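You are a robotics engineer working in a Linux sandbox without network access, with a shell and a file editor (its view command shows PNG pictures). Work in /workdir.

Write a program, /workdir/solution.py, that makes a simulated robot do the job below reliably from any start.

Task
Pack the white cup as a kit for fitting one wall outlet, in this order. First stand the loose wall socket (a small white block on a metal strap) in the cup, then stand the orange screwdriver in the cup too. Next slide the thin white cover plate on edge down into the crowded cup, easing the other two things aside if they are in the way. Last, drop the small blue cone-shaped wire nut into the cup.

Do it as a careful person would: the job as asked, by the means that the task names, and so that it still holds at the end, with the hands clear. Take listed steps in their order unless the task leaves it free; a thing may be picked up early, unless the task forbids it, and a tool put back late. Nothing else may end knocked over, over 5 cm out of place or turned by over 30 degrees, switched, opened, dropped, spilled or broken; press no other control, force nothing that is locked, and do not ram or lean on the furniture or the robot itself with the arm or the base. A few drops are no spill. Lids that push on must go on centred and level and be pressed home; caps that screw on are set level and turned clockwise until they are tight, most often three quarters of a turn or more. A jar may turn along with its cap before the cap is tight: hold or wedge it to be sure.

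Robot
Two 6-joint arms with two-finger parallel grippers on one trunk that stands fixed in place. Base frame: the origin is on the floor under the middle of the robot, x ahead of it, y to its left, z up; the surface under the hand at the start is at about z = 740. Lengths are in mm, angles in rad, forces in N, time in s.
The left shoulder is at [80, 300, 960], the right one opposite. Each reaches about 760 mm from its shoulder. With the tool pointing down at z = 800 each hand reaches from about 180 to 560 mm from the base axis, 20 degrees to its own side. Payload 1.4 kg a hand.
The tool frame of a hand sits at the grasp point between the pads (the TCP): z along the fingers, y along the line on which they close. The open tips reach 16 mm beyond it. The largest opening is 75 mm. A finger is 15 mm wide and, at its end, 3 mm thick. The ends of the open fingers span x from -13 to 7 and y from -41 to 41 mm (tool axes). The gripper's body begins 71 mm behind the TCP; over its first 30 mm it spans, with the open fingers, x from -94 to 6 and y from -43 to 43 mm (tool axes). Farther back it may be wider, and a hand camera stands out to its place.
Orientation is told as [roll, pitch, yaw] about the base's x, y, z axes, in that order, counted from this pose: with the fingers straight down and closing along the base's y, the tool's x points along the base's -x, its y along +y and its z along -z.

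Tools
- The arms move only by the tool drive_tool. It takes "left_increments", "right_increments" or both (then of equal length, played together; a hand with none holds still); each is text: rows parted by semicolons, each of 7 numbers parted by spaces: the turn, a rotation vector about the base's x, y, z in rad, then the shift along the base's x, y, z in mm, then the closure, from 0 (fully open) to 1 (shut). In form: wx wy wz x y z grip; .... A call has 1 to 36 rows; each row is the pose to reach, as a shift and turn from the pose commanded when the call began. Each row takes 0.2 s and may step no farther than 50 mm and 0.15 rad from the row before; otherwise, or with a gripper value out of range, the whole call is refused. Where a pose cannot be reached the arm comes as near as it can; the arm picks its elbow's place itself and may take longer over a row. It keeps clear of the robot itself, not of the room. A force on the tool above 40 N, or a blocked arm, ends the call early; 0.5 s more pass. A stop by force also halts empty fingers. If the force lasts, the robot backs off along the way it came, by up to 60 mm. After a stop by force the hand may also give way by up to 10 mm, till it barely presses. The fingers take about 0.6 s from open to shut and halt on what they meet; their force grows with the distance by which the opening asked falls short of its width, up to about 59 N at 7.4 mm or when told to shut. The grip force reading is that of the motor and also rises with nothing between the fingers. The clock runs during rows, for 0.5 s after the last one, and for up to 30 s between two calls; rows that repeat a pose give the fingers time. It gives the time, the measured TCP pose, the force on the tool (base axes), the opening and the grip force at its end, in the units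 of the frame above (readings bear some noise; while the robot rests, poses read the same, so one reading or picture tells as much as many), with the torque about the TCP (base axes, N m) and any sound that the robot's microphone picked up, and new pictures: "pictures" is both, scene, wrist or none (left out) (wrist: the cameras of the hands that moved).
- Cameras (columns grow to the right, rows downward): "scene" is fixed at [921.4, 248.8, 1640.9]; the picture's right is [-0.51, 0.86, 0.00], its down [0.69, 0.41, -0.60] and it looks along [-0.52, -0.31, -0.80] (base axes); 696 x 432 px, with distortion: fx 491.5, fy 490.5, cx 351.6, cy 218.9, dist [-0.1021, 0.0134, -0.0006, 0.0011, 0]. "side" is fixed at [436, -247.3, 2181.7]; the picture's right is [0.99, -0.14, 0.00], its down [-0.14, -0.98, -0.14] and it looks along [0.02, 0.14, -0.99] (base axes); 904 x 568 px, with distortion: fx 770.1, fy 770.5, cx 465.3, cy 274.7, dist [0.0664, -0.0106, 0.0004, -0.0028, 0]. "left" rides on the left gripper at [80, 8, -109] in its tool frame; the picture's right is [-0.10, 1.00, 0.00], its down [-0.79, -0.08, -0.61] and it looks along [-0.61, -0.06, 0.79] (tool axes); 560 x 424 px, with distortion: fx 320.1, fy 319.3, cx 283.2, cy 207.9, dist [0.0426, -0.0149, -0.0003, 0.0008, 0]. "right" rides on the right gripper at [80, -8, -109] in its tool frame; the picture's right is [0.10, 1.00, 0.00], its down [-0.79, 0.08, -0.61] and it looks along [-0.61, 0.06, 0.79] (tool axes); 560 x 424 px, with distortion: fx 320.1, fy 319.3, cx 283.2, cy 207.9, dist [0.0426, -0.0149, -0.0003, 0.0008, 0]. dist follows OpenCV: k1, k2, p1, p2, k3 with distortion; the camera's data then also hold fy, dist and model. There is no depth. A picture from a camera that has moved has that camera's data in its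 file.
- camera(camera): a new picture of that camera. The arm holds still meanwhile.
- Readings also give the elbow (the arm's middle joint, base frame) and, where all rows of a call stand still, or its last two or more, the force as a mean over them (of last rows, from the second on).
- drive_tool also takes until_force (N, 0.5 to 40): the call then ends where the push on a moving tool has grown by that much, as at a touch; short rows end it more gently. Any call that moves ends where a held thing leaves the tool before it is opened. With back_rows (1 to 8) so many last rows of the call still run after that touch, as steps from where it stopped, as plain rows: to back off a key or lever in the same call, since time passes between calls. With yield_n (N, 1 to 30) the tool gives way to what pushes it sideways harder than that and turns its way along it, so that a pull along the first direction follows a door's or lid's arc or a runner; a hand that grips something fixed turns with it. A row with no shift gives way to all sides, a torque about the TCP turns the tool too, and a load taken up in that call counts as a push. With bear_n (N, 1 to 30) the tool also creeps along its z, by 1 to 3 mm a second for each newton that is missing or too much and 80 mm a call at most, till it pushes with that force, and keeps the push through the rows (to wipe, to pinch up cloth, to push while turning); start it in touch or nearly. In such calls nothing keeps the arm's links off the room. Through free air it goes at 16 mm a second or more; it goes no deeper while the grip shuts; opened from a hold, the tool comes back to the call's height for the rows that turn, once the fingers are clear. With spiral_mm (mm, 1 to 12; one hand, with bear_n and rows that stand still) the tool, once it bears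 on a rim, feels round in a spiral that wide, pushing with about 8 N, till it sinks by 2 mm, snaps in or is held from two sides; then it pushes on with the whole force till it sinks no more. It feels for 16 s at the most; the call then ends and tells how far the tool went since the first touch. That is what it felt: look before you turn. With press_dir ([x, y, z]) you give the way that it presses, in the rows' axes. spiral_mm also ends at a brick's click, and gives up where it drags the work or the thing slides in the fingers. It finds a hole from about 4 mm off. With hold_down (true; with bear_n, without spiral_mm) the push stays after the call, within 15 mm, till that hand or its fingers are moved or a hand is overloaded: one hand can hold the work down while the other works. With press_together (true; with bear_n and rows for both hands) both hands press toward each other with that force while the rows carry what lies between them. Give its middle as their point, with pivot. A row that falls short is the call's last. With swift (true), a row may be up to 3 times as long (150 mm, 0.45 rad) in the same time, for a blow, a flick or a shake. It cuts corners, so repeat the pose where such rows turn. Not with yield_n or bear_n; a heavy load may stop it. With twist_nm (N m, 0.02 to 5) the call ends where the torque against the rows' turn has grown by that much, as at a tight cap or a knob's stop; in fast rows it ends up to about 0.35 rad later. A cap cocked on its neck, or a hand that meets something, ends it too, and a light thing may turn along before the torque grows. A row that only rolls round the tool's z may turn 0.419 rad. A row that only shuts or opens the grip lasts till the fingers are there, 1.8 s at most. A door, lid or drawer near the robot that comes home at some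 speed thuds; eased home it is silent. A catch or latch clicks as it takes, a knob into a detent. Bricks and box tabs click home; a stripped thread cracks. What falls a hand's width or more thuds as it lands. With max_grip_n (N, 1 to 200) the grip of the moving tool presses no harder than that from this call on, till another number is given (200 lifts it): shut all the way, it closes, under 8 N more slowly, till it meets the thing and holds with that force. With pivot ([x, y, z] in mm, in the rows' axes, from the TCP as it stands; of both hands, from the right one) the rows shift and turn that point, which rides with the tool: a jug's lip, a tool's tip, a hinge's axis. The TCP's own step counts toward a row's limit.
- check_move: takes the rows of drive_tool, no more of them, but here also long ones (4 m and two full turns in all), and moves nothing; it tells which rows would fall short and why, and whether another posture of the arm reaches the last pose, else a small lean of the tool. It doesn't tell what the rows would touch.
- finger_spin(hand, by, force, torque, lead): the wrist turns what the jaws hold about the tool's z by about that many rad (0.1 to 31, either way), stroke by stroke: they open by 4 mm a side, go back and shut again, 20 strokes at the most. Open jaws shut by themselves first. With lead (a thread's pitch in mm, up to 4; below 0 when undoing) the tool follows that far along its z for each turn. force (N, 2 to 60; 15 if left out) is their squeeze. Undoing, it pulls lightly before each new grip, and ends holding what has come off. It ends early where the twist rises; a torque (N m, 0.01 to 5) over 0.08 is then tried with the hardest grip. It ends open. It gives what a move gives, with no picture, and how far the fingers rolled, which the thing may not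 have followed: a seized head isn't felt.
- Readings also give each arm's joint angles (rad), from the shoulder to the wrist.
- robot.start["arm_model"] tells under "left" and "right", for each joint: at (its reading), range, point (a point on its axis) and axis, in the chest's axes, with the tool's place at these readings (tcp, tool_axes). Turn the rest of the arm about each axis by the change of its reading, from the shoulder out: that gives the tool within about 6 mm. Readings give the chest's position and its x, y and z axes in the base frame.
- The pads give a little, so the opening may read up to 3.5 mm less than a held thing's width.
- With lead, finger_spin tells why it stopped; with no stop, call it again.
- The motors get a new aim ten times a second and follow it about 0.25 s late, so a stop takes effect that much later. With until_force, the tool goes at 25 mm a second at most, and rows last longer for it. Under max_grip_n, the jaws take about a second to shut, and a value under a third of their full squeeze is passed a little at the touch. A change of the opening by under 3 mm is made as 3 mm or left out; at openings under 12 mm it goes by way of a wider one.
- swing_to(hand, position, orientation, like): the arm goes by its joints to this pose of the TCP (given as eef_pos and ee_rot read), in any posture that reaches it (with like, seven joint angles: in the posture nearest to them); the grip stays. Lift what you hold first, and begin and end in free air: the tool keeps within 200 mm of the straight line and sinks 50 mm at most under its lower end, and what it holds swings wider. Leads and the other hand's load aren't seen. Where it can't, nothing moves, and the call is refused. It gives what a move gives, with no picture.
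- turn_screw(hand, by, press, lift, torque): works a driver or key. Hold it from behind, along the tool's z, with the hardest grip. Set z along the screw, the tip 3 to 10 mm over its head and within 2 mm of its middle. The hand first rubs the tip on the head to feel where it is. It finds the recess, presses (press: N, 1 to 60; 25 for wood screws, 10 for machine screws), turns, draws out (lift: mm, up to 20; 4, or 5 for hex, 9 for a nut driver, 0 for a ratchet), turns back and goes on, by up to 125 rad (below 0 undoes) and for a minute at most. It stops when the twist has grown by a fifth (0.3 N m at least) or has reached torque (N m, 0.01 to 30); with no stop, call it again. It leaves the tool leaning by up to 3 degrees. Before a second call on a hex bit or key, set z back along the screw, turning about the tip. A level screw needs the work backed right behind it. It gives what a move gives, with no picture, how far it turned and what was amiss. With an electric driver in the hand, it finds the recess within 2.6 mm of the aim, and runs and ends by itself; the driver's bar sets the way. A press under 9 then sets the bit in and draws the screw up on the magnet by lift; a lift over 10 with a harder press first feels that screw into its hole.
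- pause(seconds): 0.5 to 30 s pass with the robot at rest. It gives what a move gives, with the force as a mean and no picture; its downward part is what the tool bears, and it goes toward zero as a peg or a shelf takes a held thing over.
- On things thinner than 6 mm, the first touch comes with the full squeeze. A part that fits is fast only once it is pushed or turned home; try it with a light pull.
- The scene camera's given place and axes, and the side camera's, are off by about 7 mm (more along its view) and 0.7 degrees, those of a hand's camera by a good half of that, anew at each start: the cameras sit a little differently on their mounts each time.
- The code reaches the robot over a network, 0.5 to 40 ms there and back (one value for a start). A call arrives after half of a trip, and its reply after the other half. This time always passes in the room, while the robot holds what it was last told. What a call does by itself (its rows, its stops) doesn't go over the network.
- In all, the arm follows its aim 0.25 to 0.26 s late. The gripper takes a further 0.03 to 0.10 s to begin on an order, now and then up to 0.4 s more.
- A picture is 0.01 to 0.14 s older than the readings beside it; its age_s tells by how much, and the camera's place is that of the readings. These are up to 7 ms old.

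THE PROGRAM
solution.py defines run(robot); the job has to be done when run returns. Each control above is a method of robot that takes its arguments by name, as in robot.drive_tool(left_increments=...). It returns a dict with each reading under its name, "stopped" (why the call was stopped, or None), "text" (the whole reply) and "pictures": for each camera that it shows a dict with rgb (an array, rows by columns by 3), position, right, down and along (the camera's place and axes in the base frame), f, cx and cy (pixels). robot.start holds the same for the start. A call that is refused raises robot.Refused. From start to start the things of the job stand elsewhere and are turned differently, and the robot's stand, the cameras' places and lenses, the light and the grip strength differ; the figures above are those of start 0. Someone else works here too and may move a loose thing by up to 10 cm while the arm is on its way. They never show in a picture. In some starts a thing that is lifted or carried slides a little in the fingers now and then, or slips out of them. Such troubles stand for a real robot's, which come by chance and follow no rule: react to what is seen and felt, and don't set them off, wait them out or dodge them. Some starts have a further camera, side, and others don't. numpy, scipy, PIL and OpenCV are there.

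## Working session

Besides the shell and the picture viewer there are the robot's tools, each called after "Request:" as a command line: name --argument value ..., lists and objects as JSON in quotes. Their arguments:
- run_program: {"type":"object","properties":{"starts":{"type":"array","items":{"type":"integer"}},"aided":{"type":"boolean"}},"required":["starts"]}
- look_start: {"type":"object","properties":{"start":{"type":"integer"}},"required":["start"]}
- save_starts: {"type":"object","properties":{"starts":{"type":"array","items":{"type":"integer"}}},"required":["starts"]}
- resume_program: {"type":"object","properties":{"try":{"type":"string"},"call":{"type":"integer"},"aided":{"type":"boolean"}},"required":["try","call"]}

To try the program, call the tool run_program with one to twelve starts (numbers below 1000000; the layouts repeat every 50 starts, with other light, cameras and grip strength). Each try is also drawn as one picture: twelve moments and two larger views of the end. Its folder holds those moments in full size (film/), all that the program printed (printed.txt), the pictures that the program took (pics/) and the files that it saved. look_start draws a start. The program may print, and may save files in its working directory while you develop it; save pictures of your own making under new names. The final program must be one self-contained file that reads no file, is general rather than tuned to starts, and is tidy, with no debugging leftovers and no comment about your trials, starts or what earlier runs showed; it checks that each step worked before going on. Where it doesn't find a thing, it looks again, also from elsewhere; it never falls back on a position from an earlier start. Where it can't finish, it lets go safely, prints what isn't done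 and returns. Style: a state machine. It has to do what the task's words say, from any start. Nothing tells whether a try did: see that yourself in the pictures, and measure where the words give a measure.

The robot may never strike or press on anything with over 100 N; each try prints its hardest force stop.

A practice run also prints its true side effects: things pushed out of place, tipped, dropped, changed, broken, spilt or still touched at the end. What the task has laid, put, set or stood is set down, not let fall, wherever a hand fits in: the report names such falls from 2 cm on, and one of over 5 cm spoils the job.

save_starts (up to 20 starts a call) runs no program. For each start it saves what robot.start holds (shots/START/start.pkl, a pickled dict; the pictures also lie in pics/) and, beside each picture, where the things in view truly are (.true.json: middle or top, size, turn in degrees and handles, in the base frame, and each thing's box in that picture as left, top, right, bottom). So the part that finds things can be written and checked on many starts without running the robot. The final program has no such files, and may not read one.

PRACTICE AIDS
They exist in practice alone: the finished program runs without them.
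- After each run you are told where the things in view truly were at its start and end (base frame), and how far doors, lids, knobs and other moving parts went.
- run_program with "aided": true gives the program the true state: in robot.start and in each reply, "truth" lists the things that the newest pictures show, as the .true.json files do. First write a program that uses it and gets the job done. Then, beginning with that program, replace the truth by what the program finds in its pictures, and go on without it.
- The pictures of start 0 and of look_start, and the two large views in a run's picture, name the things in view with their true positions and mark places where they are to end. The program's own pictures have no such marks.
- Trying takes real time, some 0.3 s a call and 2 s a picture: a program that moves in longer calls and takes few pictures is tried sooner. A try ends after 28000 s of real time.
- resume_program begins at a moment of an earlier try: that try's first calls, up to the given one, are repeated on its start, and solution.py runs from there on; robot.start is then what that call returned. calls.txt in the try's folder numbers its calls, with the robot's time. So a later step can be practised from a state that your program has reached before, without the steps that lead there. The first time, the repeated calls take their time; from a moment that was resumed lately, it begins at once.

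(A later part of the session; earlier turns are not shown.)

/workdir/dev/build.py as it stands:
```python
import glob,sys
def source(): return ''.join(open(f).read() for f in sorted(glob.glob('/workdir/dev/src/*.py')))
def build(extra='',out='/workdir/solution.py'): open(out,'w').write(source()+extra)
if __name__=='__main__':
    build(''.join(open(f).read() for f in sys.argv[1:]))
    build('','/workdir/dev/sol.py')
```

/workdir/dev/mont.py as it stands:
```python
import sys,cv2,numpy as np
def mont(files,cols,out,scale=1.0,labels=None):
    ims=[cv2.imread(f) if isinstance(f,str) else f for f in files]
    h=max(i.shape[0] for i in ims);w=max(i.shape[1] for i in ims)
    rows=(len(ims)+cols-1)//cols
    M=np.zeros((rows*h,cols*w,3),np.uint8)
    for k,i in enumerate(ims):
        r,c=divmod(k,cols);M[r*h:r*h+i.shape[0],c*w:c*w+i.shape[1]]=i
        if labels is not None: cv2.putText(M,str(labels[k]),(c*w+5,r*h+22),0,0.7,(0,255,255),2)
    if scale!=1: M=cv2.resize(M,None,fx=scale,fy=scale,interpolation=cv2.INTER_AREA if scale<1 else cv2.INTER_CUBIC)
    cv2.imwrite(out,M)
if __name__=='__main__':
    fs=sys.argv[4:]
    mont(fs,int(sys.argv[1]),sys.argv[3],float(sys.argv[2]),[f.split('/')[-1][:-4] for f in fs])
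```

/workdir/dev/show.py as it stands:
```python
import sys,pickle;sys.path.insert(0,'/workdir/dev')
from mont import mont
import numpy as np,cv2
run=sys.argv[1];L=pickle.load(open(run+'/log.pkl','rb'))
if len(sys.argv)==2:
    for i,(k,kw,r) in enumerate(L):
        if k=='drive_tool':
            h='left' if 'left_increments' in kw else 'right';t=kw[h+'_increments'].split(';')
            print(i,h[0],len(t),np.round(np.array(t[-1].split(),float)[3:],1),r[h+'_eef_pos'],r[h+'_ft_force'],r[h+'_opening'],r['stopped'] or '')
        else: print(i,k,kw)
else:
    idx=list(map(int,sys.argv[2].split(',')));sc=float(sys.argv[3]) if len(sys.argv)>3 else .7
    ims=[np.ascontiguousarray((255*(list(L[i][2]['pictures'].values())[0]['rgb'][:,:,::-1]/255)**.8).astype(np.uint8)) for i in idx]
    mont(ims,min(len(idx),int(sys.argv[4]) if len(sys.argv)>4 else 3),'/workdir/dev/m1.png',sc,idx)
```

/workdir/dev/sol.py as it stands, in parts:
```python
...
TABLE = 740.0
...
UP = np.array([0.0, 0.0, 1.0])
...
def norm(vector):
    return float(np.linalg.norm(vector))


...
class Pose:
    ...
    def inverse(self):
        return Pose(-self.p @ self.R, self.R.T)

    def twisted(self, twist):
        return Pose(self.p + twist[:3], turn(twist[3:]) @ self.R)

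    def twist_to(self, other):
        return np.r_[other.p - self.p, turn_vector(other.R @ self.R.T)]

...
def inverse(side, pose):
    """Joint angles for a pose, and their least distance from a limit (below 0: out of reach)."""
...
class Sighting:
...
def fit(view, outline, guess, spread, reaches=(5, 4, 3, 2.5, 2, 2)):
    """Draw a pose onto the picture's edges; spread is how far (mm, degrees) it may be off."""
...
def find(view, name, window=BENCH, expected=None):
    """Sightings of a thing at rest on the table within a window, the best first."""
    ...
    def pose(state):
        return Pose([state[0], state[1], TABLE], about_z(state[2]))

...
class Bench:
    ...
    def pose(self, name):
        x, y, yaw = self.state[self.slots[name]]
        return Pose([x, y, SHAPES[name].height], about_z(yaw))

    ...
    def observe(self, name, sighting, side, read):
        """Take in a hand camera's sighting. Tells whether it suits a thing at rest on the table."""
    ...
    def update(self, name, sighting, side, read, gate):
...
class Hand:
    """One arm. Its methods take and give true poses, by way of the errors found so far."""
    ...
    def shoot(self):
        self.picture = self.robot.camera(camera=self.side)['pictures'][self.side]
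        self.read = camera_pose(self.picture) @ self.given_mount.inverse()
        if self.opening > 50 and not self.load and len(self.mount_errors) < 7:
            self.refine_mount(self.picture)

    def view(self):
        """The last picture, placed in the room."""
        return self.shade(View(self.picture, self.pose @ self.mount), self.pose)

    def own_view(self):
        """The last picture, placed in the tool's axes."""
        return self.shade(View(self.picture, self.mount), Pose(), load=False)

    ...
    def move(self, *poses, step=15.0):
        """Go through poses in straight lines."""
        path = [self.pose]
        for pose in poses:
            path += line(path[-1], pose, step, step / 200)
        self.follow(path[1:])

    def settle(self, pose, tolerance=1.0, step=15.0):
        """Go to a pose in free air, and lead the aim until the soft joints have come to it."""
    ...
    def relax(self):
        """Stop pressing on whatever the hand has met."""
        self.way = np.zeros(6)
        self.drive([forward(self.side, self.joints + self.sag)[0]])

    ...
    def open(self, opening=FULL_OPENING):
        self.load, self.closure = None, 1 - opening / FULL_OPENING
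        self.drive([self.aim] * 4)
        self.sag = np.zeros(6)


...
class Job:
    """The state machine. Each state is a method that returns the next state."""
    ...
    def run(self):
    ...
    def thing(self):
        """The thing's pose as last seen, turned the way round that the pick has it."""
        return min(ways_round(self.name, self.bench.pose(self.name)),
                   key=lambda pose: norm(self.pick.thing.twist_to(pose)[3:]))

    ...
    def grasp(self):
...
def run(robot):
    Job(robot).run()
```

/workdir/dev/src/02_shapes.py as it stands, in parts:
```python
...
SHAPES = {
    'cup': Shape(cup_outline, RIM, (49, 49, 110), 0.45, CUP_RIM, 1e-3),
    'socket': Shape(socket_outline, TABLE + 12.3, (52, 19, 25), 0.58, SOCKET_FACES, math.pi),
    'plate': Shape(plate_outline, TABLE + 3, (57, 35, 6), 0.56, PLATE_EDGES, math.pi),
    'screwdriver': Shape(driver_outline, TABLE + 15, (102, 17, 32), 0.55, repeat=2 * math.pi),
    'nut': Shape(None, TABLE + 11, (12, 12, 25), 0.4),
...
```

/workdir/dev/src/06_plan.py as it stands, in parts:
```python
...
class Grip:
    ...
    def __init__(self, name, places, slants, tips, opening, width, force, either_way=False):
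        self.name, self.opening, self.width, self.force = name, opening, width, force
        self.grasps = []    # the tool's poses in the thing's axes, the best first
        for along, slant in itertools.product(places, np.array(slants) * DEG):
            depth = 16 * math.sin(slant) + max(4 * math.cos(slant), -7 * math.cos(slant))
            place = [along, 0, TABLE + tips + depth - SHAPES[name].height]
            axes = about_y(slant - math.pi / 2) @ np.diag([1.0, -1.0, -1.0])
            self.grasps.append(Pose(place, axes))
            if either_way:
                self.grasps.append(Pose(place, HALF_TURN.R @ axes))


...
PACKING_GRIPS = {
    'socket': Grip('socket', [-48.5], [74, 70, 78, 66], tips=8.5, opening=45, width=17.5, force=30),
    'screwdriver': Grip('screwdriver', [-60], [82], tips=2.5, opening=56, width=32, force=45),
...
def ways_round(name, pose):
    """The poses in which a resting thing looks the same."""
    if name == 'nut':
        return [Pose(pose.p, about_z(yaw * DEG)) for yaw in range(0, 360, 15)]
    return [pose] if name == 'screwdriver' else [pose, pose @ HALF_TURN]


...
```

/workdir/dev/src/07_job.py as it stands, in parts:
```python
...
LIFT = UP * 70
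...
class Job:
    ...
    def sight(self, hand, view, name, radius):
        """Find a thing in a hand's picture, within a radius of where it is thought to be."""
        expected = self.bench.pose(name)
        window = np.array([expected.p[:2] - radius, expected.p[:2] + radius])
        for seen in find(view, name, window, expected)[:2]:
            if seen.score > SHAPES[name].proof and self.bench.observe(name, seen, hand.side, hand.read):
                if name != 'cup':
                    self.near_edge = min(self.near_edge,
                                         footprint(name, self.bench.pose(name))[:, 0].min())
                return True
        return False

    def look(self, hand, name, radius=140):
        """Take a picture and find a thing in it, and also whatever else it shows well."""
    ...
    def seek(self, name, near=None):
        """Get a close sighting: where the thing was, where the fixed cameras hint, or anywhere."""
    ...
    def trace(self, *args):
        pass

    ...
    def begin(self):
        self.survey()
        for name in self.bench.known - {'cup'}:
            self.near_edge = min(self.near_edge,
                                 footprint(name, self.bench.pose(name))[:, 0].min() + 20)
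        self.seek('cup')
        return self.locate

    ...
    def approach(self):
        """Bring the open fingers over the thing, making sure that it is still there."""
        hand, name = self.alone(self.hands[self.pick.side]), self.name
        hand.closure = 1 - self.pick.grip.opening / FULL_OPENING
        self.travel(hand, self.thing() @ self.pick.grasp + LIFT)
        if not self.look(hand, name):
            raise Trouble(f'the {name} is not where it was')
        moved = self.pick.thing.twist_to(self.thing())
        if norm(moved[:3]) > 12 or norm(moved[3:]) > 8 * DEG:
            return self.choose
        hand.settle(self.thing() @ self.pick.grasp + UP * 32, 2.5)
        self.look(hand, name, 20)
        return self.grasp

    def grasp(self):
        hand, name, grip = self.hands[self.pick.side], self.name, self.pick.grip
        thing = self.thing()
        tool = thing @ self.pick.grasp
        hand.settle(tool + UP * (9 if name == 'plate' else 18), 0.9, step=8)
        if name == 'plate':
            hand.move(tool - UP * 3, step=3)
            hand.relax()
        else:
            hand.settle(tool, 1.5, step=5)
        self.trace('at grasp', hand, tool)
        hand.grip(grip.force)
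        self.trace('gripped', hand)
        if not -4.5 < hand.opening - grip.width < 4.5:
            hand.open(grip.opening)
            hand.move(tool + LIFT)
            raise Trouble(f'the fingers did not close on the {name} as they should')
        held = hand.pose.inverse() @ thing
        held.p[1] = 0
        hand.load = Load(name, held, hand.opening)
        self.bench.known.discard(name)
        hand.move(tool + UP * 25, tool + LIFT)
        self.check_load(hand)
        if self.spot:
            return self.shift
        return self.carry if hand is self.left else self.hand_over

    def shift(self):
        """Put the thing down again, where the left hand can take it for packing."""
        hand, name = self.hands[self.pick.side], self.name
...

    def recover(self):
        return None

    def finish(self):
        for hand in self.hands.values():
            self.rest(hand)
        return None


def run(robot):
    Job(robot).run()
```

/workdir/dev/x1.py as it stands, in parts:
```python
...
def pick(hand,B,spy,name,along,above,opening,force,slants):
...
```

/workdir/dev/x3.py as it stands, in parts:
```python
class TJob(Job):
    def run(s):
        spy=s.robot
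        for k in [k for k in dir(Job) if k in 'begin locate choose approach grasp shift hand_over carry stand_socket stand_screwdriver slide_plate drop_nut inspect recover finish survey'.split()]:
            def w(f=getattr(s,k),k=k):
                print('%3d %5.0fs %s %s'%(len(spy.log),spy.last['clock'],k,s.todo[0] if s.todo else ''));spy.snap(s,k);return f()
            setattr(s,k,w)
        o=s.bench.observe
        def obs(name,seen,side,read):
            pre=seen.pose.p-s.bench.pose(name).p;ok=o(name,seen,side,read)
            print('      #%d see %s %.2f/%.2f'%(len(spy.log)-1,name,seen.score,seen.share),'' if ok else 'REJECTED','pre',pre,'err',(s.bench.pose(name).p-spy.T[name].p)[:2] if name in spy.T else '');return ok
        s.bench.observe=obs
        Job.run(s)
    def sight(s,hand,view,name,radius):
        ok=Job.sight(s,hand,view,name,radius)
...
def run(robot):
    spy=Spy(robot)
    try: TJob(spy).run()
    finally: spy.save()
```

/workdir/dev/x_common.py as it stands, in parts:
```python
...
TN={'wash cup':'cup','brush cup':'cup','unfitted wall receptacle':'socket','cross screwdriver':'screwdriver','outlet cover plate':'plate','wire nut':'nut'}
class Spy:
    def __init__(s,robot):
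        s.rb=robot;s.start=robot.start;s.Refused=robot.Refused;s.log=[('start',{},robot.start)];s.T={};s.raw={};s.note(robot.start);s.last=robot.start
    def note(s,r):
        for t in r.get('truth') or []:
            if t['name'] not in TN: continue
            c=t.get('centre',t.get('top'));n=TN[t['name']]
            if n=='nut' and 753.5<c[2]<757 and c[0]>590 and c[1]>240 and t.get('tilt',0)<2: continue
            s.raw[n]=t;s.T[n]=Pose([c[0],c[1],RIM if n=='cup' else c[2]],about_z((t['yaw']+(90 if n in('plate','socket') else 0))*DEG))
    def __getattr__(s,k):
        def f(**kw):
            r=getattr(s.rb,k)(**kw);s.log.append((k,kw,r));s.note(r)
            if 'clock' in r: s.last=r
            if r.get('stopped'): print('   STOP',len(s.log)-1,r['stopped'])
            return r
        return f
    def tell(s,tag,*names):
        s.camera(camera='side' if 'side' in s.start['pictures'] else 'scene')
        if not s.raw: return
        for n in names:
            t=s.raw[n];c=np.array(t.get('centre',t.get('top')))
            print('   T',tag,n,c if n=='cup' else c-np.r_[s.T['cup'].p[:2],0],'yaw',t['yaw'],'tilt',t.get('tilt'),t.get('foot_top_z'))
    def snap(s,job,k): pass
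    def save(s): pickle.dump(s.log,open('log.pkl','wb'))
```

```bash
cd /workdir; head -42 runs/009_start22/printed.txt; python3 dev/show.py runs/009_start22 | sed -n '97,108p'; python3 dev/show.py runs/009_start22 35,58,62,73,90,97 0.8 3
```

```text
  1     0s begin socket
  1     0s survey socket
      #6 see cup 0.64/0.89  pre [-3.6 17.  -9.6] err [ 0.3 -2.7]
      #6 see nut 0.90/1.00  pre [-10.3  -3.7   0. ] err [ 2.5 -1.3]
  7    15s locate socket
      #8 see socket 0.76/1.00  pre [-9.6 -1.4 -1.9] err [-0.7 -2.1]
      #8 see plate 0.87/0.99  pre [-5.6  4.4  1.6] err [-3.5 -1.8]
  9    18s choose socket
      #8 choose 0.90 ('left', array([-48.,   0.,  13.]), 74) None
  9    18s approach socket
      #10 see socket 0.85/0.89  pre [-2.1  0.6 -1.7] err [-0.4 -0. ]
      #10 see plate 0.94/0.78  pre [-0.7 -1.1  1. ] err [-1.6 -0.1]
      #12 see socket 0.87/0.81  pre [-0.8 -0.1 -0.3] err [-0.3  0.3]
 13    26s grasp socket
      #15 at grasp off [ 0.4 -0.9  0.9] z -0.7 [-2.6, -0.1, 1.4]
      #16 gripped 17.3 27.4
      #18 load 0.76/0.61 [-0.6  0.1  0.1] [-0.3 -0.9  0.6]
 19    34s carry socket
      #20 see cup 0.77/1.00  pre [-3.1 -2.1  1. ] err [ 0.5 -2.8]
      #20 see screwdriver 0.67/1.00  pre [-13.9  -8.5  -0.7] err [0.8 2.4]
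      #22 load 0.64/0.62 [-1.3  0.3  1.9] [-0.8 -1.2 -0.3]
      #24 hover foot [  1.3  -0.4 123.2] mid [  8.7  -0.4 175.2] cup err [ 1.  -2.2] | soc [  4.7  -3.4 175. ] tilt 89 z [867.0, 971.0]
 26    42s stand_socket socket
      #29 down foot [15.1  1.6 -0.3] mid [24.4  1.5 51.4] cup err [ 1.  -2.2] | soc [19.7 -0.4 52. ] tilt 87 z [743.0, 848.0]
 34    52s inspect socket
      #35 see cup 0.75/0.84  pre [-2.7 -1.1  1. ] err [ 0.1 -2.3]
      #35 inspect cup err [ 0.1 -2.3] | soc [21.5  0.4 52. ] tilt 87 z [743.0, 848.0]
 37    58s locate screwdriver
      #39 MISS screwdriver 140 ['0.54', '0.41']
      #41 see screwdriver 0.74/0.96  pre [ -3.  -16.3  16.1] err [ 1.  -3.7]
      #41 MISS nut 40 []
 42    69s choose screwdriver
      #41 choose 1.29 ('right', array([-7.,  0.,  4.]), 90) None
 42    69s approach screwdriver
      #43 see screwdriver 0.76/0.87  pre [ 6.3  3.3 -5.2] err [ 7.3 -1. ]
      #45 see screwdriver 0.80/0.87  pre [ 1.1 -0.7 -3.3] err [6.8 0.2]
 46    74s grasp screwdriver
      #55 at grasp off [-1.   2.  -1.4] z 1.4 [3.2, -1.7, 6.7]
      #56 gripped 26.2 41.9
      #58 load 0.62/0.22 [-2.6 -0.4  3.8] [-0.  -5.8  0.1]
 59    87s hand_over screwdriver
      #60 load 0.32/0.30 [-0.9  4.7  0.1] [-0.1  6.5  0.6]
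96 l 3 [ -4.4  -2.4 -46.3   0. ] [420.9, 183.2, 784.4] [0.2, -0.4, 3.3] 75.0 
97 camera {'camera': 'left'}
98 l 3 [ -0.4  -0.1 -23.2   0. ] [420.5, 182.3, 760.8] [-0.8, 1.1, 2.6] 75.0 
99 l 1 [2.5 2.8 1.8 0. ] [419.9, 183.5, 759.8] [-5.7, -1.5, 1.2] 75.0 
100 l 1 [ 3.1 -0.5  6.5  0. ] [421.7, 183.4, 759.5] [1.9, -0.9, -2.0] 75.0 
101 l 1 [ 1.5 -3.2  3.4  0. ] [420.5, 182.2, 761.1] [-0.2, 0.1, -1.9] 75.0 
102 l 1 [ 3.8  2.9 -0.   0. ] [424.0, 183.3, 762.4] [-0.1, -1.5, -1.3] 75.0 
103 l 5 [-10.5  -2.  -22.2   0. ] [424.5, 179.8, 759.1] [-1.7, 0.7, 6.0] 75.0 
104 l 1 [ 7.4 -1.6 14.8  0. ] [423.8, 180.2, 759.7] [-0.5, 0.2, -0.7] 75.0 
105 l 6 [0. 0. 0. 1.] [423.9, 180.1, 759.3] [0.7, 0.4, -0.6] 0.0 
106 l 4 [0. 0. 0. 0.] [424.3, 180.0, 759.8] [-1.1, -0.2, 0.1] 74.8 
107 l 5 [-1.9  2.1 66.7  0. ] [420.6, 182.7, 821.8] [0.6, 0.7, -3.2] 74.8 
```

View /workdir/dev/m1.png

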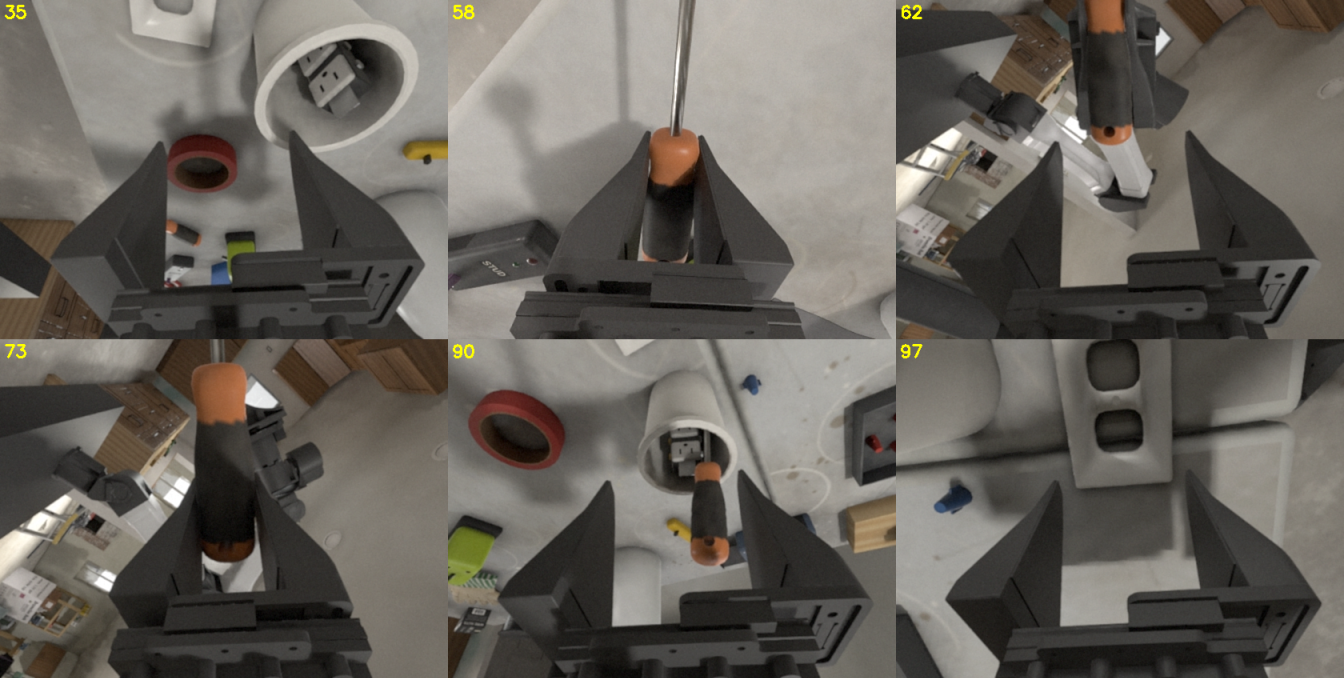

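```bash
cd /workdir; sed -n '1,3p;96,99p' runs/009_start22/calls.txt | cut -c1-150; python3 - <<'E'
p='/workdir/dev/x_common.py';s=open(p).read()
s=s.replace("    def snap(s,job,k): pass\n","""    snaps={}
    def snap(s,job,k):
        H={n:{a:b for a,b in h.__dict__.items() if a not in('robot','picture')} for n,h in job.hands.items()}
        J={a:b for a,b in job.__dict__.items() if a not in('robot','hands','left','right') and not callable(b)}
        o=job.bench.__dict__.pop('observe',None)
        s.snaps[len(s.log)-1+s.base,k]=pickle.dumps((k,J,H,s.T,s.raw,{n:{a:(b.shape if a=='rgb' else b) for a,b in h.picture.items()} for n,h in job.hands.items()},list(s.start['pictures'])))
        if o: job.bench.observe=o
    base=0
""").replace("def save(s): pickle.dump(s.log,open('log.pkl','wb'))","def save(s): pickle.dump(s.log,open('log.pkl','wb'));pickle.dump(s.snaps,open('snaps.pkl','wb'))")
s+='''
SNAP=None
def restore(cls,spy):
    import base64
    spy.base,data=SNAP;k,J,H,spy.T,spy.raw,P,cams=pickle.loads(base64.b64decode(data))
    job=cls.__new__(cls);job.__dict__.update(J);job.robot=spy;job.hands={};spy.start=dict(spy.start,pictures=dict.fromkeys(cams))
    for n,d in H.items():
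        h=job.hands[n]=Hand.__new__(Hand);h.__dict__.update(d);h.robot=spy;h.picture=dict(P[n],rgb=np.zeros(P[n]['rgb'],np.uint8))
    job.left,job.right=job.hands['left'],job.hands['right'];job.first=k
    return job
'''
open(p,'w').write(s)
p='/workdir/dev/x3.py';s=open(p).read()
s=s.replace("        Job.run(s)\n","        if hasattr(s,'first'): s.begin=getattr(s,s.__dict__.pop('first'))\n        Job.run(s)\n").replace("TJob(spy).run()","(restore(TJob,spy) if SNAP else TJob(spy)).run()")
s=s.replace("print('%3d %5.0fs %s %s'%(len(spy.log),spy.last['clock'],","print('%3d %5.0fs %s %s'%(len(spy.log)-1+spy.base,spy.last.get('clock',0),")
open(p,'w').write(s)
E
cat > dev/mk.py <<'E'
"""mk.py [RUN CALL STATE] [extra files]: practice build, optionally resuming from a snapshot"""
import sys,pickle,base64;sys.path.insert(0,'/workdir/dev')
import build
a=sys.argv[1:];snap=''
if a and not a[0].endswith('.py'):
    S=pickle.load(open('/workdir/runs/%s/snaps.pkl'%a[0],'rb'));k=(int(a[1]),a[2]);a=a[3:]
    snap='\nSNAP=(%d,%r)\n'%(k[0],base64.b64encode(S[k]).decode())
build.build(''.join(open(f).read() for f in ['/workdir/dev/x_common.py','/workdir/dev/x3.py']+a)+snap)
build.build('','/workdir/dev/sol.py')
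E
cat > dev/x4.py <<'E'

def probe(s):
    if s.name!='plate': return Job.grasp(s)
    hand=s.left;spy=s.robot;thing=s.thing();tool=thing@s.pick.grasp
    def rel(tag):
        hand.shoot();v=hand.own_view();g=hand.pose.inverse()@thing;S=fit(v,plate_outline,g,(5,5,5,3,3,3))
        print(tag,'#%d'%(len(spy.log)-1),'ekf off',thing.R.T@(hand.pose.p-tool.p),'seen off',(S.pose.inverse().p-s.pick.grasp.p),'%.2f'%S.score,np.degrees(g.twist_to(S.pose)[3:]),spy.last['left_ft_force'])
    for z in(24,18,14,11,8,5,2,-1,-4):
        hand.move(tool+UP*z,step=4);rel(z)
    hand.move(tool+UP*30);t2=tool-thing.R[:,0]*50
    hand.settle(t2+UP*14)
    for z in(8,5,2,-1,-4,-7):
        hand.move(t2+UP*z,step=4);print('table',z,hand.pose.p-t2.p,spy.last['left_ft_force'])
    hand.shoot();hand.move(t2+UP*40)
TJob.grasp=probe
E
python3 dev/mk.py dev/x4.py
```

```text
1 3.7 s drive_tool
2 7.3 s drive_tool
3 7.3 s camera
96 152.3 s drive_tool
97 152.3 s camera
98 154.1 s drive_tool
99 154.8 s drive_tool
```

Request:
run_program --starts '[22]' --aided true

```text
start 22: the program crashed; ended at 0 s after 0 calls; force stops 0; side effects: none; picture: runs/010_start22/film.png
truly, at the start (base frame, mm): unfitted wall receptacle middle [363.0, 234.0, 752.0], turned -97.0 degrees; wash cup top [530.0, 104.0, 744.0], turned -5.0 degrees; cross screwdriver middle [399.0, -299.0, 755.0], turned 137.0 degrees; outlet cover plate middle [420.0, 133.0, 743.0], turned -2.0 degrees; wire nut middle [545.0, 185.0, 752.0], turned -107.0 degrees; laser level switch middle [574.0, -389.0, 841.0], turned to -0.0 degrees (shut 0.0, open 44.0); laser level middle [580.0, -400.0, 787.0], turned -75.0 degrees; flagging tape middle [460.0, -94.0, 755.0], turned -90.0 degrees; brush cup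 middle [530.0, 104.0, 795.0], turned -5.0 degrees; wire nut middle [654.0, 374.0, 755.0], turned -97.0 degrees; stud finder middle [420.0, -580.0, 756.0], turned 70.0 degrees; wire nut middle [682.0, 342.0, 755.0], turned -87.0 degrees; stud finder switch middle [405.0, -620.0, 778.0], turned to -0.0 degrees (shut 0.0, open 44.0); wire nut middle [654.0, 469.0, 755.0], turned -180.0 degrees; wire nut middle [710.0, 311.0, 755.0], turned -171.0 degrees; wire nut middle [682.0, 438.0, 755.0], turned -175.0 degrees
truly, at the end (base frame, mm): unfitted wall receptacle middle [363.0, 234.0, 752.0], turned -97.0 degrees; wash cup top [530.0, 104.0, 744.0], turned -5.0 degrees; cross screwdriver middle [399.0, -299.0, 755.0], turned 137.0 degrees; outlet cover plate middle [420.0, 133.0, 743.0], turned -2.0 degrees; wire nut middle [545.0, 185.0, 752.0], turned -107.0 degrees; laser level switch middle [574.0, -389.0, 841.0], turned to -0.0 degrees (shut 0.0, open 44.0); laser level middle [580.0, -400.0, 787.0], turned -75.0 degrees; flagging tape middle [460.0, -94.0, 755.0], turned -90.0 degrees; brush cup middle [530.0, 104.0, 795.0], turned -5.0 degrees; wire nut middle [654.0, 374.0, 755.0], turned -97.0 degrees; stud finder middle [420.0, -580.0, 756.0], turned 70.0 degrees; wire nut middle [682.0, 342.0, 755.0], turned -87.0 degrees; stud finder switch middle [405.0, -620.0, 778.0], turned to -0.0 degrees (shut 0.0, open 44.0); wire nut middle [654.0, 469.0, 755.0], turned -180.0 degrees; wire nut middle [710.0, 311.0, 755.0], turned -171.0 degrees; wire nut middle [682.0, 438.0, 755.0], turned -175.0 degrees
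truly, parts that move: laser level switch turns from 0 (shut) to 44 (open) degrees: -0 at the start, -0 to -0 on the way, -0 at the end; stud finder switch turns from 0 (shut) to 44 (open) degrees: -0 at the start, -0 to -0 on the way, -0 at the end
  0     0s begin socket
Traceback (most recent call last):
  File "solution.py", line 1655, in run
    try: (restore(TJob,spy) if SNAP else TJob(spy)).run()
         ~~~~~~~~~~~~~~~~~~~~~~~~~~~~~~~~~~~~~~~~~~~~~~^^
  File "solution.py", line 1627, in run
    Job.run(s)
    ~~~~~~~^^^
  File "solution.py", line 1190, in run
    state = state()
  File "solution.py", line 1619, in w
    print('%3d %5.0fs %s %s'%(len(spy.log)-1+spy.base,spy.last.get('clock',0),k,s.todo[0] if s.todo else ''));spy.snap(s,k);return f()
                                                                                                              ~~~~~~~~^^^^^
  File "solution.py", line 1599, in snap
    s.snaps[len(s.log)-1+s.base,k]=pickle.dumps((k,J,H,s.T,s.raw,{n:{a:(b.shape if a=='rgb' else b) for a,b in h.picture.items()} for n,h in job.hands.items()},list(s.start['pictures'])))
                                   ~~~~~~~~~~~~^^^^^^^^^^^^^^^^^^^^^^^^^^^^^^^^^^^^^^^^^^^^^^^^^^^^^^^^^^^^^^^^^^^^^^^^^^^^^^^^^^^^^^^^^^^^^^^^^^^^^^^^^^^^^^^^^^^^^^^^^^^^^^^^^^^^^^^^^^^^
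_pickle.PicklingError: Can't pickle <class '<run_path>.Bench'>: import of module '<run_path>' failed
```

```bash
cd /workdir; python3 - <<'E'
p='/workdir/dev/x_common.py';s=open(p).read()
s=s.replace("class Spy:","""import io
class PK(pickle.Pickler):
    def persistent_id(s,o): return o.__name__ if isinstance(o,type) and globals().get(o.__name__) is o else None
class UP_(pickle.Unpickler):
    def persistent_load(s,n): return globals()[n]
def dumps(o): f=io.BytesIO();PK(f).dump(o);return f.getvalue()
def loads(b): return UP_(io.BytesIO(b)).load()
class Spy:""").replace("=pickle.dumps((k,J","=dumps((k,J").replace("pickle.loads(base64","loads(base64")
open(p,'w').write(s)
E
python3 dev/mk.py dev/x4.py; cat > dev/smoke.py <<'E'
"""replay a logged run against solution.py as far as the calls agree in kind"""
import sys,pickle,runpy,os,tempfile
L=pickle.load(open('/workdir/runs/%s/log.pkl'%sys.argv[1],'rb'))
class R:
    start=L[0][2];i=0
    class Refused(Exception): pass
    def __getattr__(s,k):
        def f(**kw):
            R.i+=1
            if R.i>=len(L) or L[R.i][0]!=k: print('replay ends at',R.i);sys.exit()
            return L[R.i][2]
        return f
os.chdir(tempfile.mkdtemp());runpy.run_path('/workdir/solution.py')['run'](R())
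E
time python3 dev/smoke.py 009_start22 | tail -3; rm -rf /tmp/tmp*/log.pkl
```

```text
      #97 see nut 0.86/1.00  pre [-1.3  0.1  0. ] err [ 0.  -0.4]
 97   152s grasp plate
replay ends at 99
real	0m14.461s
user	0m14.240s
sys	0m0.499s
```

Request:
run_program --starts '[22]' --aided true

```text
start 22: the program ran to its end; ended at 33 s after 16 calls; force stops 0; side effects: none; picture: runs/011_start22/film.png
truly, at the start (base frame, mm): unfitted wall receptacle middle [363.0, 234.0, 752.0], turned -97.0 degrees; wash cup top [530.0, 104.0, 744.0], turned -5.0 degrees; cross screwdriver middle [399.0, -299.0, 755.0], turned 137.0 degrees; outlet cover plate middle [420.0, 133.0, 743.0], turned -2.0 degrees; wire nut middle [545.0, 185.0, 752.0], turned -107.0 degrees; laser level switch middle [574.0, -389.0, 841.0], turned to -0.0 degrees (shut 0.0, open 44.0); laser level middle [580.0, -400.0, 787.0], turned -75.0 degrees; flagging tape middle [460.0, -94.0, 755.0], turned -90.0 degrees; brush cup middle [530.0, 104.0, 795.0], turned -5.0 degrees; wire nut middle [654.0, 374.0, 755.0], turned -97.0 degrees; stud finder middle [420.0, -580.0, 756.0], turned 70.0 degrees; wire nut middle [682.0, 342.0, 755.0], turned -87.0 degrees; stud finder switch middle [405.0, -620.0, 778.0], turned to -0.0 degrees (shut 0.0, open 44.0); wire nut middle [654.0, 469.0, 755.0], turned -180.0 degrees; wire nut middle [710.0, 311.0, 755.0], turned -171.0 degrees; wire nut middle [682.0, 438.0, 755.0], turned -175.0 degrees
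truly, at the end (base frame, mm): unfitted wall receptacle middle [371.0, 233.0, 752.0], turned -98.0 degrees; wash cup top [530.0, 104.0, 744.0], turned -5.0 degrees; cross screwdriver middle [399.0, -299.0, 755.0], turned 137.0 degrees; outlet cover plate middle [420.0, 133.0, 743.0], turned -2.0 degrees; wire nut middle [545.0, 185.0, 752.0], turned -107.0 degrees; brush cup middle [530.0, 104.0, 795.0], turned -5.0 degrees; wire nut middle [654.0, 374.0, 755.0], turned -97.0 degrees; wire nut middle [682.0, 342.0, 755.0], turned -87.0 degrees; laser level switch middle [574.0, -389.0, 841.0], turned to -0.0 degrees (shut 0.0, open 44.0); pendulum lock middle [539.0, -390.0, 787.0], turned to -0.0 degrees (shut 0.0, open 44.0); wire nut middle [710.0, 311.0, 755.0], turned -171.0 degrees; flagging tape middle [460.0, -94.0, 755.0], turned -90.0 degrees; stud finder middle [420.0, -580.0, 756.0], turned 70.0 degrees; laser level middle [580.0, -400.0, 787.0], turned -75.0 degrees; parts tray middle [710.0, 390.0, 754.0], turned -90.0 degrees; wire nut middle [654.0, 469.0, 755.0], turned -180.0 degrees
truly, parts that move: laser level switch turns from 0 (shut) to 44 (open) degrees: -0 at the start, -0 to -0 on the way, -0 at the end; stud finder switch turns from 0 (shut) to 44 (open) degrees: -0 at the start, -0 to -0 on the way, -0 at the end; pendulum lock turns from 0 (shut) to 44 (open) degrees: -0 at the start, -0 to -0 on the way, -0 at the end; voltage pen switch turns from 0 (shut) to 44 (open) degrees: -0 at the start, -0 to -0 on the way, -0 at the end
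  0     0s begin socket
  0     0s survey socket
      #6 see cup 0.65/0.90  pre [-3.5 16.5 -9.6] err [ 0.5 -3.4]
      #6 see nut 0.86/1.00  pre [-11.3  -4.9   0. ] err [ 1.6 -2.3]
  6    14s locate socket
      #8 see socket 0.77/1.00  pre [-9.7 -1.1 -2.1] err [-0.6 -1.4]
      #8 see plate 0.88/0.98  pre [-4.5  5.5  1. ] err [-2.4 -0.8]
  8    17s choose socket
      #8 choose 0.90 ('left', array([-48.,   0.,  13.]), 74) None
  8    17s approach socket
      #10 see socket 0.85/0.89  pre [-2.2  0.  -2.8] err [-0.6  0.3]
      #10 see plate 0.94/0.77  pre [-1.5 -1.8  0.4] err [-1.8  0.1]
      #12 see socket 0.88/0.83  pre [-0.4 -0.6 -1.5] err [-0.3  0.5]
 12    25s grasp socket
      #14 at grasp off [0.6 0.6 0.1] z 0.0 [-0.5, -0.5, 1.0]
      #15 gripped 17.2 27.1
   STOP 16 stopped in row 5 (left hand): the held thing left the tool; the commanded pose is now the measured one
Setback: the socket slipped out of the left hand
 16    32s recover socket
```

```bash
cd /workdir; python3 - <<'E'
p='/workdir/dev/src/07_job.py';s=open(p).read()
s=s.replace('''    def recover(self):
        return None
''','''    def recover(self):
        """Get the hands clear, and take the step up again from what they hold."""
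        for hand in self.hands.values():
            if not hand.load:
                hand.open()
            if hand.pose.p[2] < TABLE + 70:
                hand.move(hand.pose + LIFT)
        if self.left.load or self.right.load:
            return self.shift if self.spot else self.carry if self.left.load else self.hand_over
        return self.locate
''')
open(p,'w').write(s)
E
cat >> dev/x4.py <<'E'
def beg(s):
    Job.begin(s);s.seek('socket');s.todo=['plate','screwdriver'];return s.locate
TJob.begin=beg
E
python3 dev/mk.py dev/x4.py
```

```text
(no output)
```

Request:
run_program --starts '[22]' --aided true

```text
start 22: the program ran to its end; ended at 50 s after 46 calls; force stops 0; side effects: none; picture: runs/012_start22/film.png
truly, at the start (base frame, mm): unfitted wall receptacle middle [363.0, 234.0, 752.0], turned -97.0 degrees; wash cup top [530.0, 104.0, 744.0], turned -5.0 degrees; cross screwdriver middle [399.0, -299.0, 755.0], turned 137.0 degrees; outlet cover plate middle [420.0, 133.0, 743.0], turned -2.0 degrees; wire nut middle [545.0, 185.0, 752.0], turned -107.0 degrees; laser level switch middle [574.0, -389.0, 841.0], turned to -0.0 degrees (shut 0.0, open 44.0); laser level middle [580.0, -400.0, 787.0], turned -75.0 degrees; flagging tape middle [460.0, -94.0, 755.0], turned -90.0 degrees; brush cup middle [530.0, 104.0, 795.0], turned -5.0 degrees; wire nut middle [654.0, 374.0, 755.0], turned -97.0 degrees; stud finder middle [420.0, -580.0, 756.0], turned 70.0 degrees; wire nut middle [682.0, 342.0, 755.0], turned -87.0 degrees; stud finder switch middle [405.0, -620.0, 778.0], turned to -0.0 degrees (shut 0.0, open 44.0); wire nut middle [654.0, 469.0, 755.0], turned -180.0 degrees; wire nut middle [710.0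, 311.0, 755.0], turned -171.0 degrees; wire nut middle [682.0, 438.0, 755.0], turned -175.0 degrees
truly, at the end (base frame, mm): unfitted wall receptacle middle [363.0, 234.0, 752.0], turned -97.0 degrees; wash cup top [530.0, 104.0, 744.0], turned -5.0 degrees; cross screwdriver middle [399.0, -299.0, 755.0], turned 137.0 degrees; outlet cover plate middle [420.0, 133.0, 743.0], turned -2.0 degrees; wire nut middle [545.0, 185.0, 752.0], turned -107.0 degrees; brush cup middle [530.0, 104.0, 795.0], turned -5.0 degrees; flagging tape middle [460.0, -94.0, 755.0], turned -90.0 degrees; laser level switch middle [574.0, -389.0, 841.0], turned to -0.0 degrees (shut 0.0, open 44.0); pendulum lock middle [539.0, -390.0, 787.0], turned to -0.0 degrees (shut 0.0, open 44.0); stud finder middle [420.0, -580.0, 756.0], turned 70.0 degrees; laser level middle [580.0, -400.0, 787.0], turned -75.0 degrees; stud finder switch middle [405.0, -620.0, 778.0], turned to -0.0 degrees (shut 0.0, open 44.0); voltage pen switch middle [759.0, -27.0, 767.0], turned to -0.0 degrees (shut 0.0, open 44.0); voltage pen middle [813.0, -18.0, 751.0], turned 10.0 degrees; wire nut middle [710.0, 311.0, 755.0], turned -171.0 degrees; wire nut middle [682.0, 342.0, 755.0], turned -87.0 degrees
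truly, parts that move: laser level switch turns from 0 (shut) to 44 (open) degrees: -0 at the start, -0 to -0 on the way, -0 at the end; stud finder switch turns from 0 (shut) to 44 (open) degrees: -0 at the start, -0 to -0 on the way, -0 at the end; pendulum lock turns from 0 (shut) to 44 (open) degrees: -0 at the start, -0 to -0 on the way, -0 at the end; voltage pen switch turns from 0 (shut) to 44 (open) degrees: -0 at the start, -0 to -0 on the way, -0 at the end
  0     0s begin socket
  0     0s survey socket
      #6 see cup 0.63/0.89  pre [-3.8 17.  -9.4] err [ 0.3 -2.8]
      #6 see nut 0.88/1.00  pre [-10.5  -4.    0. ] err [ 2.3 -1.5]
      #8 see socket 0.77/1.00  pre [-9.9 -1.8 -1.9] err [-0.6 -2. ]
      #8 see plate 0.87/0.99  pre [-4.4  4.9  0.9] err [-2.6 -1.4]
  8    18s locate plate
      #10 see plate 0.88/0.89  pre [-0.1 -2.2  0.4] err [-2.9 -2.8]
      #10 see nut 0.88/1.00  pre [-9.5 -4.4  0. ] err [-0.8 -4.9]
 10    21s choose plate
      #10 choose 1.11 ('left', array([-50.,   0.,  13.]), 70) None
 10    21s approach plate
      #12 see plate 0.92/0.86  pre [-0.8  0.7 -1.3] err [-2.  -1.8]
      #14 see plate 0.92/0.82  pre [ 0.   0.1 -0.8] err [-1.7 -1.6]
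 14    29s grasp plate
24 #16 ekf off [-1.5  1.  21.1] seen off [-1.   1.7 21.4] 0.92 [1.  0.4 0.5] [3.0, -5.5, -0.5]
18 #18 ekf off [-1.9 -0.4 18.9] seen off [-1.4  0.3 19.8] 0.92 [1.4 0.5 0.7] [-3.7, 2.4, 1.7]
14 #20 ekf off [-2.6 -0.8 15.2] seen off [-1.6 -0.2 15.9] 0.92 [1.5 0.6 0.8] [3.3, -2.8, 0.8]
11 #22 ekf off [-0.3  1.3 10.9] seen off [ 0.2  1.9 11.6] 0.93 [1.5 0.4 0.5] [-2.7, 2.3, 1.1]
8 #24 ekf off [-0.4  1.   7.8] seen off [-0.1  1.3  8.4] 0.92 [1.3 0.4 0.6] [0.4, -0.1, 1.7]
5 #26 ekf off [-2.2 -0.8  4.4] seen off [-1.3 -0.4  5.3] 0.93 [1.8 0.8 0.8] [0.0, -1.2, 0.3]
2 #28 ekf off [-0.9  0.2  3. ] seen off [-0.2  0.6  3.7] 0.92 [1.6 0.7 0.7] [-4.8, 3.8, 1.8]
-1 #30 ekf off [-0.8  0.3  2.8] seen off [-0.2  0.5  3.8] 0.92 [1.4 0.8 0.7] [2.2, -3.1, 2.9]
-4 #32 ekf off [-0.9  0.3  2.6] seen off [-0.2  0.7  3.7] 0.92 [1.7 0.7 0.8] [0.0, -0.4, 4.3]
table 8 [-4.6  3.7  4.8] [-1.7, 0.4, -0.8]
table 5 [-2.7  2.9  6.4] [-3.7, 4.5, 1.1]
table 2 [-2.8  3.6  4.1] [5.8, -6.8, -0.3]
table -1 [-3.8  2.1  3.7] [7.6, -7.1, 1.5]
table -4 [-3.2  2.6  3.7] [5.3, -6.5, 2.7]
table -7 [-2.9  3.6  3.3] [-4.9, 4.9, 4.4]
```

```bash
cd /workdir; python3 - <<'E'
p='/workdir/dev/src/06_plan.py';s=open(p).read()
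s=s.replace("max(4 * math.cos(slant), -7","max(13 * math.cos(slant), -7").replace("tips=8.5","tips=6")
open(p,'w').write(s)
p='/workdir/dev/src/07_job.py';s=open(p).read()
i=s.index("        hand.settle(self.thing() @ self.pick.grasp + UP * 32, 2.5)");j=s.index("        self.trace('at grasp'")
s=s[:i]+'''        return self.grasp

    def line_up(self, hand, height):
        """Hover over the grasp, and give the thing's pose as the hand's camera sees it from there."""
        hand.settle(self.thing() @ self.pick.grasp + UP * height, 2.0, step=10)
        hand.shoot()
        seen = self.sight(hand, hand.view(), self.name, 20)
        thing = self.thing()
        if not seen or self.name == 'nut':
            return thing
        twists = [thing.twist_to(pose) for pose in ways_round(self.name, seen)]
        return thing.twisted(min(twists, key=lambda twist: norm(twist[3:])) * [1, 1, 0.6, 0.4, 0.4, 1])

    def grasp(self):
        hand, name, grip = self.hands[self.pick.side], self.name, self.pick.grip
        if name == 'plate':
            for _ in range(4):
                thing = self.line_up(hand, 14)
                tool = thing @ self.pick.grasp
                hand.settle(tool + UP * 11, 0.8)
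                hand.move(tool - UP * 3.5, step=3)
                self.trace('at grasp', hand, tool)
                if hand.pose.p[2] - tool.p[2] < 3:
                    break
            hand.relax()
        else:
            thing = self.line_up(hand, 32)
            tool = thing @ self.pick.grasp
            hand.settle(tool + UP * 10, 1.2, step=8)
            hand.move(tool, step=4)
'''+s[j:]
s=s.replace('''        for seen in find(view, name, window, expected)[:2]:
            if seen.score > SHAPES[name].proof and self.bench.observe(name, seen, hand.side, hand.read):
''','''        for seen in find(view, name, window, expected)[:2]:
            from_tool = hand.pose.inverse() @ seen.pose
            if seen.score > SHAPES[name].proof and self.bench.observe(name, seen, hand.side, hand.read):
''').replace('''.min())
                return True
        return False
''','''.min())
                return hand.pose @ from_tool
        return None
''')
open(p,'w').write(s)
E
python3 dev/mk.py; python3 dev/smoke.py 009_start22 | tail -3
```

```text
 10    24s grasp socket
      #12 see socket 0.87/0.81  pre [-0.8 -0.1 -0.3] err [-0.3  0.3]
replay ends at 18
```

Request:
run_program --starts '[22]' --aided true

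```text
start 22: the program ran to its end; ended at 254 s after 167 calls; force stops 0; side effects: none; picture: runs/013_start22/film.png
truly, at the start (base frame, mm): unfitted wall receptacle middle [363.0, 234.0, 752.0], turned -97.0 degrees; wash cup top [530.0, 104.0, 744.0], turned -5.0 degrees; cross screwdriver middle [399.0, -299.0, 755.0], turned 137.0 degrees; outlet cover plate middle [420.0, 133.0, 743.0], turned -2.0 degrees; wire nut middle [545.0, 185.0, 752.0], turned -107.0 degrees; laser level switch middle [574.0, -389.0, 841.0], turned to -0.0 degrees (shut 0.0, open 44.0); laser level middle [580.0, -400.0, 787.0], turned -75.0 degrees; flagging tape middle [460.0, -94.0, 755.0], turned -90.0 degrees; brush cup middle [530.0, 104.0, 795.0], turned -5.0 degrees; wire nut middle [654.0, 374.0, 755.0], turned -97.0 degrees; stud finder middle [420.0, -580.0, 756.0], turned 70.0 degrees; wire nut middle [682.0, 342.0, 755.0], turned -87.0 degrees; stud finder switch middle [405.0, -620.0, 778.0], turned to -0.0 degrees (shut 0.0, open 44.0); wire nut middle [654.0, 469.0, 755.0], turned -180.0 degrees; wire nut middle [710.0, 311.0, 755.0], turned -171.0 degrees; wire nut middle [682.0, 438.0, 755.0], turned -175.0 degrees
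truly, at the end (base frame, mm): unfitted wall receptacle middle [534.0, 101.0, 795.0], turned -141.0 degrees; cross screwdriver middle [551.0, 116.0, 838.0], turned 116.0 degrees; outlet cover plate middle [514.0, 117.0, 807.0], turned 71.0 degrees; laser level switch middle [574.0, -389.0, 841.0], turned to -0.0 degrees (shut 0.0, open 44.0); pendulum lock middle [539.0, -390.0, 787.0], turned to -0.0 degrees (shut 0.0, open 44.0); stud finder middle [420.0, -580.0, 756.0], turned 70.0 degrees; stud finder switch middle [405.0, -620.0, 778.0], turned to -0.0 degrees (shut 0.0, open 44.0); laser level middle [580.0, -400.0, 787.0], turned -75.0 degrees; brush cup middle [521.0, 117.0, 795.0], turned -25.0 degrees; flagging tape middle [460.0, -94.0, 755.0], turned -90.0 degrees; electrical box middle [580.0, -580.0, 775.0], turned -40.0 degrees; wire nut middle [654.0, 374.0, 755.0], turned -97.0 degrees; wire nut middle [654.0, 469.0, 755.0], turned -180.0 degrees
truly, parts that move: laser level switch turns from 0 (shut) to 44 (open) degrees: -0 at the start, -0 to -0 on the way, -0 at the end; stud finder switch turns from 0 (shut) to 44 (open) degrees: -0 at the start, -0 to -0 on the way, -0 at the end; pendulum lock turns from 0 (shut) to 44 (open) degrees: -0 at the start, -0 to -0 on the way, -0 at the end; voltage pen switch turns from 0 (shut) to 44 (open) degrees: -0 at the start, -0 to -0 on the way, -0 at the end
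.1 -0.8] [ 1.3 -1.   0.5]
104   174s carry plate
      #106 see cup 0.67/1.00  pre [-1.4  3.2  0. ] err [ 2.7 -1.8]
      #108 load 0.40/0.66 [-0.6 -0.1  0.2] [-2.   5.1 -0.7]
      #109 hover foot [ -6.9   0.3 122.9] mid [ -6.7   0.3 179.9] cup err [ 2.7 -1.8] | pla [ -6.8  -1.8 180. ] tilt 89 z [867.0, 981.0]
110   182s slide_plate plate
      #113 h70 foot [-5.5 -0.1 70.2] mid [ -5.7  -0.  127.2] cup err [ 2.7 -1.8] | pla [ -6.8  -1.8 127. ] tilt 89 z [814.0, 928.0]
      #115 h35 foot [-4.  -0.7 36.3] mid [-4.2 -0.8 93.3] cup err [-0.3 -1.8] | pla [-8.2 -1.3 93. ] tilt 89 z [780.0, 895.0]
      #117 h15 foot [ 1.4  0.6 21.7] mid [ 0.1  0.4 78.6] cup err [-6.3  0.2] | pla [-10.4  -1.1  79. ] tilt 91 z [766.0, 880.0]
      #119 h4 foot [ 4.4  0.7 12.9] mid [ 2.5  0.5 69.9] cup err [-8.3  0.2] | pla [-9.5 -0.7 70. ] tilt 91 z [757.0, 872.0]
      #120 down foot [ 4.4  0.7 12.9] mid [ 2.5  0.5 69.9] cup err [-8.3  0.2] | pla [-9.5 -0.7 70. ] tilt 91 z [757.0, 872.0]
124   194s inspect plate
      #126 see cup 0.53/0.97  pre [ 9.4 -1.9  0.8] err [ 2.4 -2.2]
      #126 see nut 0.87/1.00  pre [-1.3  0.4  0. ] err [ 0.4 -1.9]
      #126 inspect cup err [ 2.4 -2.3] | soc [ 17.3 -10.1  51. ] tilt 81 z [741.0, 848.0] | scr [28.1 10.7 94. ] tilt 108 z [735.0, 941.0] | pla [-9.5 -0.7 71. ] tilt 91 z [757.0, 872.0]
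127   200s locate nut
      #129 see nut 0.88/1.00  pre [-0.3  2.2  0. ] err [ 0.4 -1.4]
129   203s choose nut
      #129 choose 0.64 ('left', array([ 4.,  0., 10.]), 125) None
129   203s approach nut
      #131 see nut 0.84/1.00  pre [4.6 0.7 0. ] err [ 1.7 -1.3]
131   207s grasp nut
      #137 see nut 0.90/1.00  pre [1.1 2.6 0. ] err [ 1.9 -1.2]
      #143 at grasp off [  4.3 -10.6  -1. ] z -1.6 [-6.3, 0.2, 1.5]
      #144 gripped 13.1 16.2
145   223s carry nut
      #147 see cup 0.52/1.00  pre [-4.8 -3.7  0.1] err [5.5 1.1]
      #153 hover foot [-33.5   1.8 140.4] mid [-33.5   1.8 140.4] cup err [5.5 1.1] | nut [-28.7   6.4 142. ] tilt 27 z [870.0, 902.0]
154   234s drop_nut nut
      #159 down foot [-28.7   1.1 110.8] mid [-28.7   1.1 110.8] cup err [5.5 1.1] | nut [-24.2   6.1 113. ] tilt 29 z [841.0, 873.0]
163   243s inspect nut
      #165 see cup 0.62/0.88  pre [-11.5   6.    0.8] err [ 0.9 -3.7]
      #165 inspect cup err [ 0.9 -3.7] | soc [18.2 -9.7 51. ] tilt 82 z [741.0, 849.0] | scr [28.1 10.7 94. ] tilt 107 z [735.0, 942.0] | pla [-6.5 -2.7 63. ] tilt 89 z [749.0, 865.0] | nut [-24.2   0.7  14. ] tilt 27 z [742.0, 775.0]
166   249s finish
```

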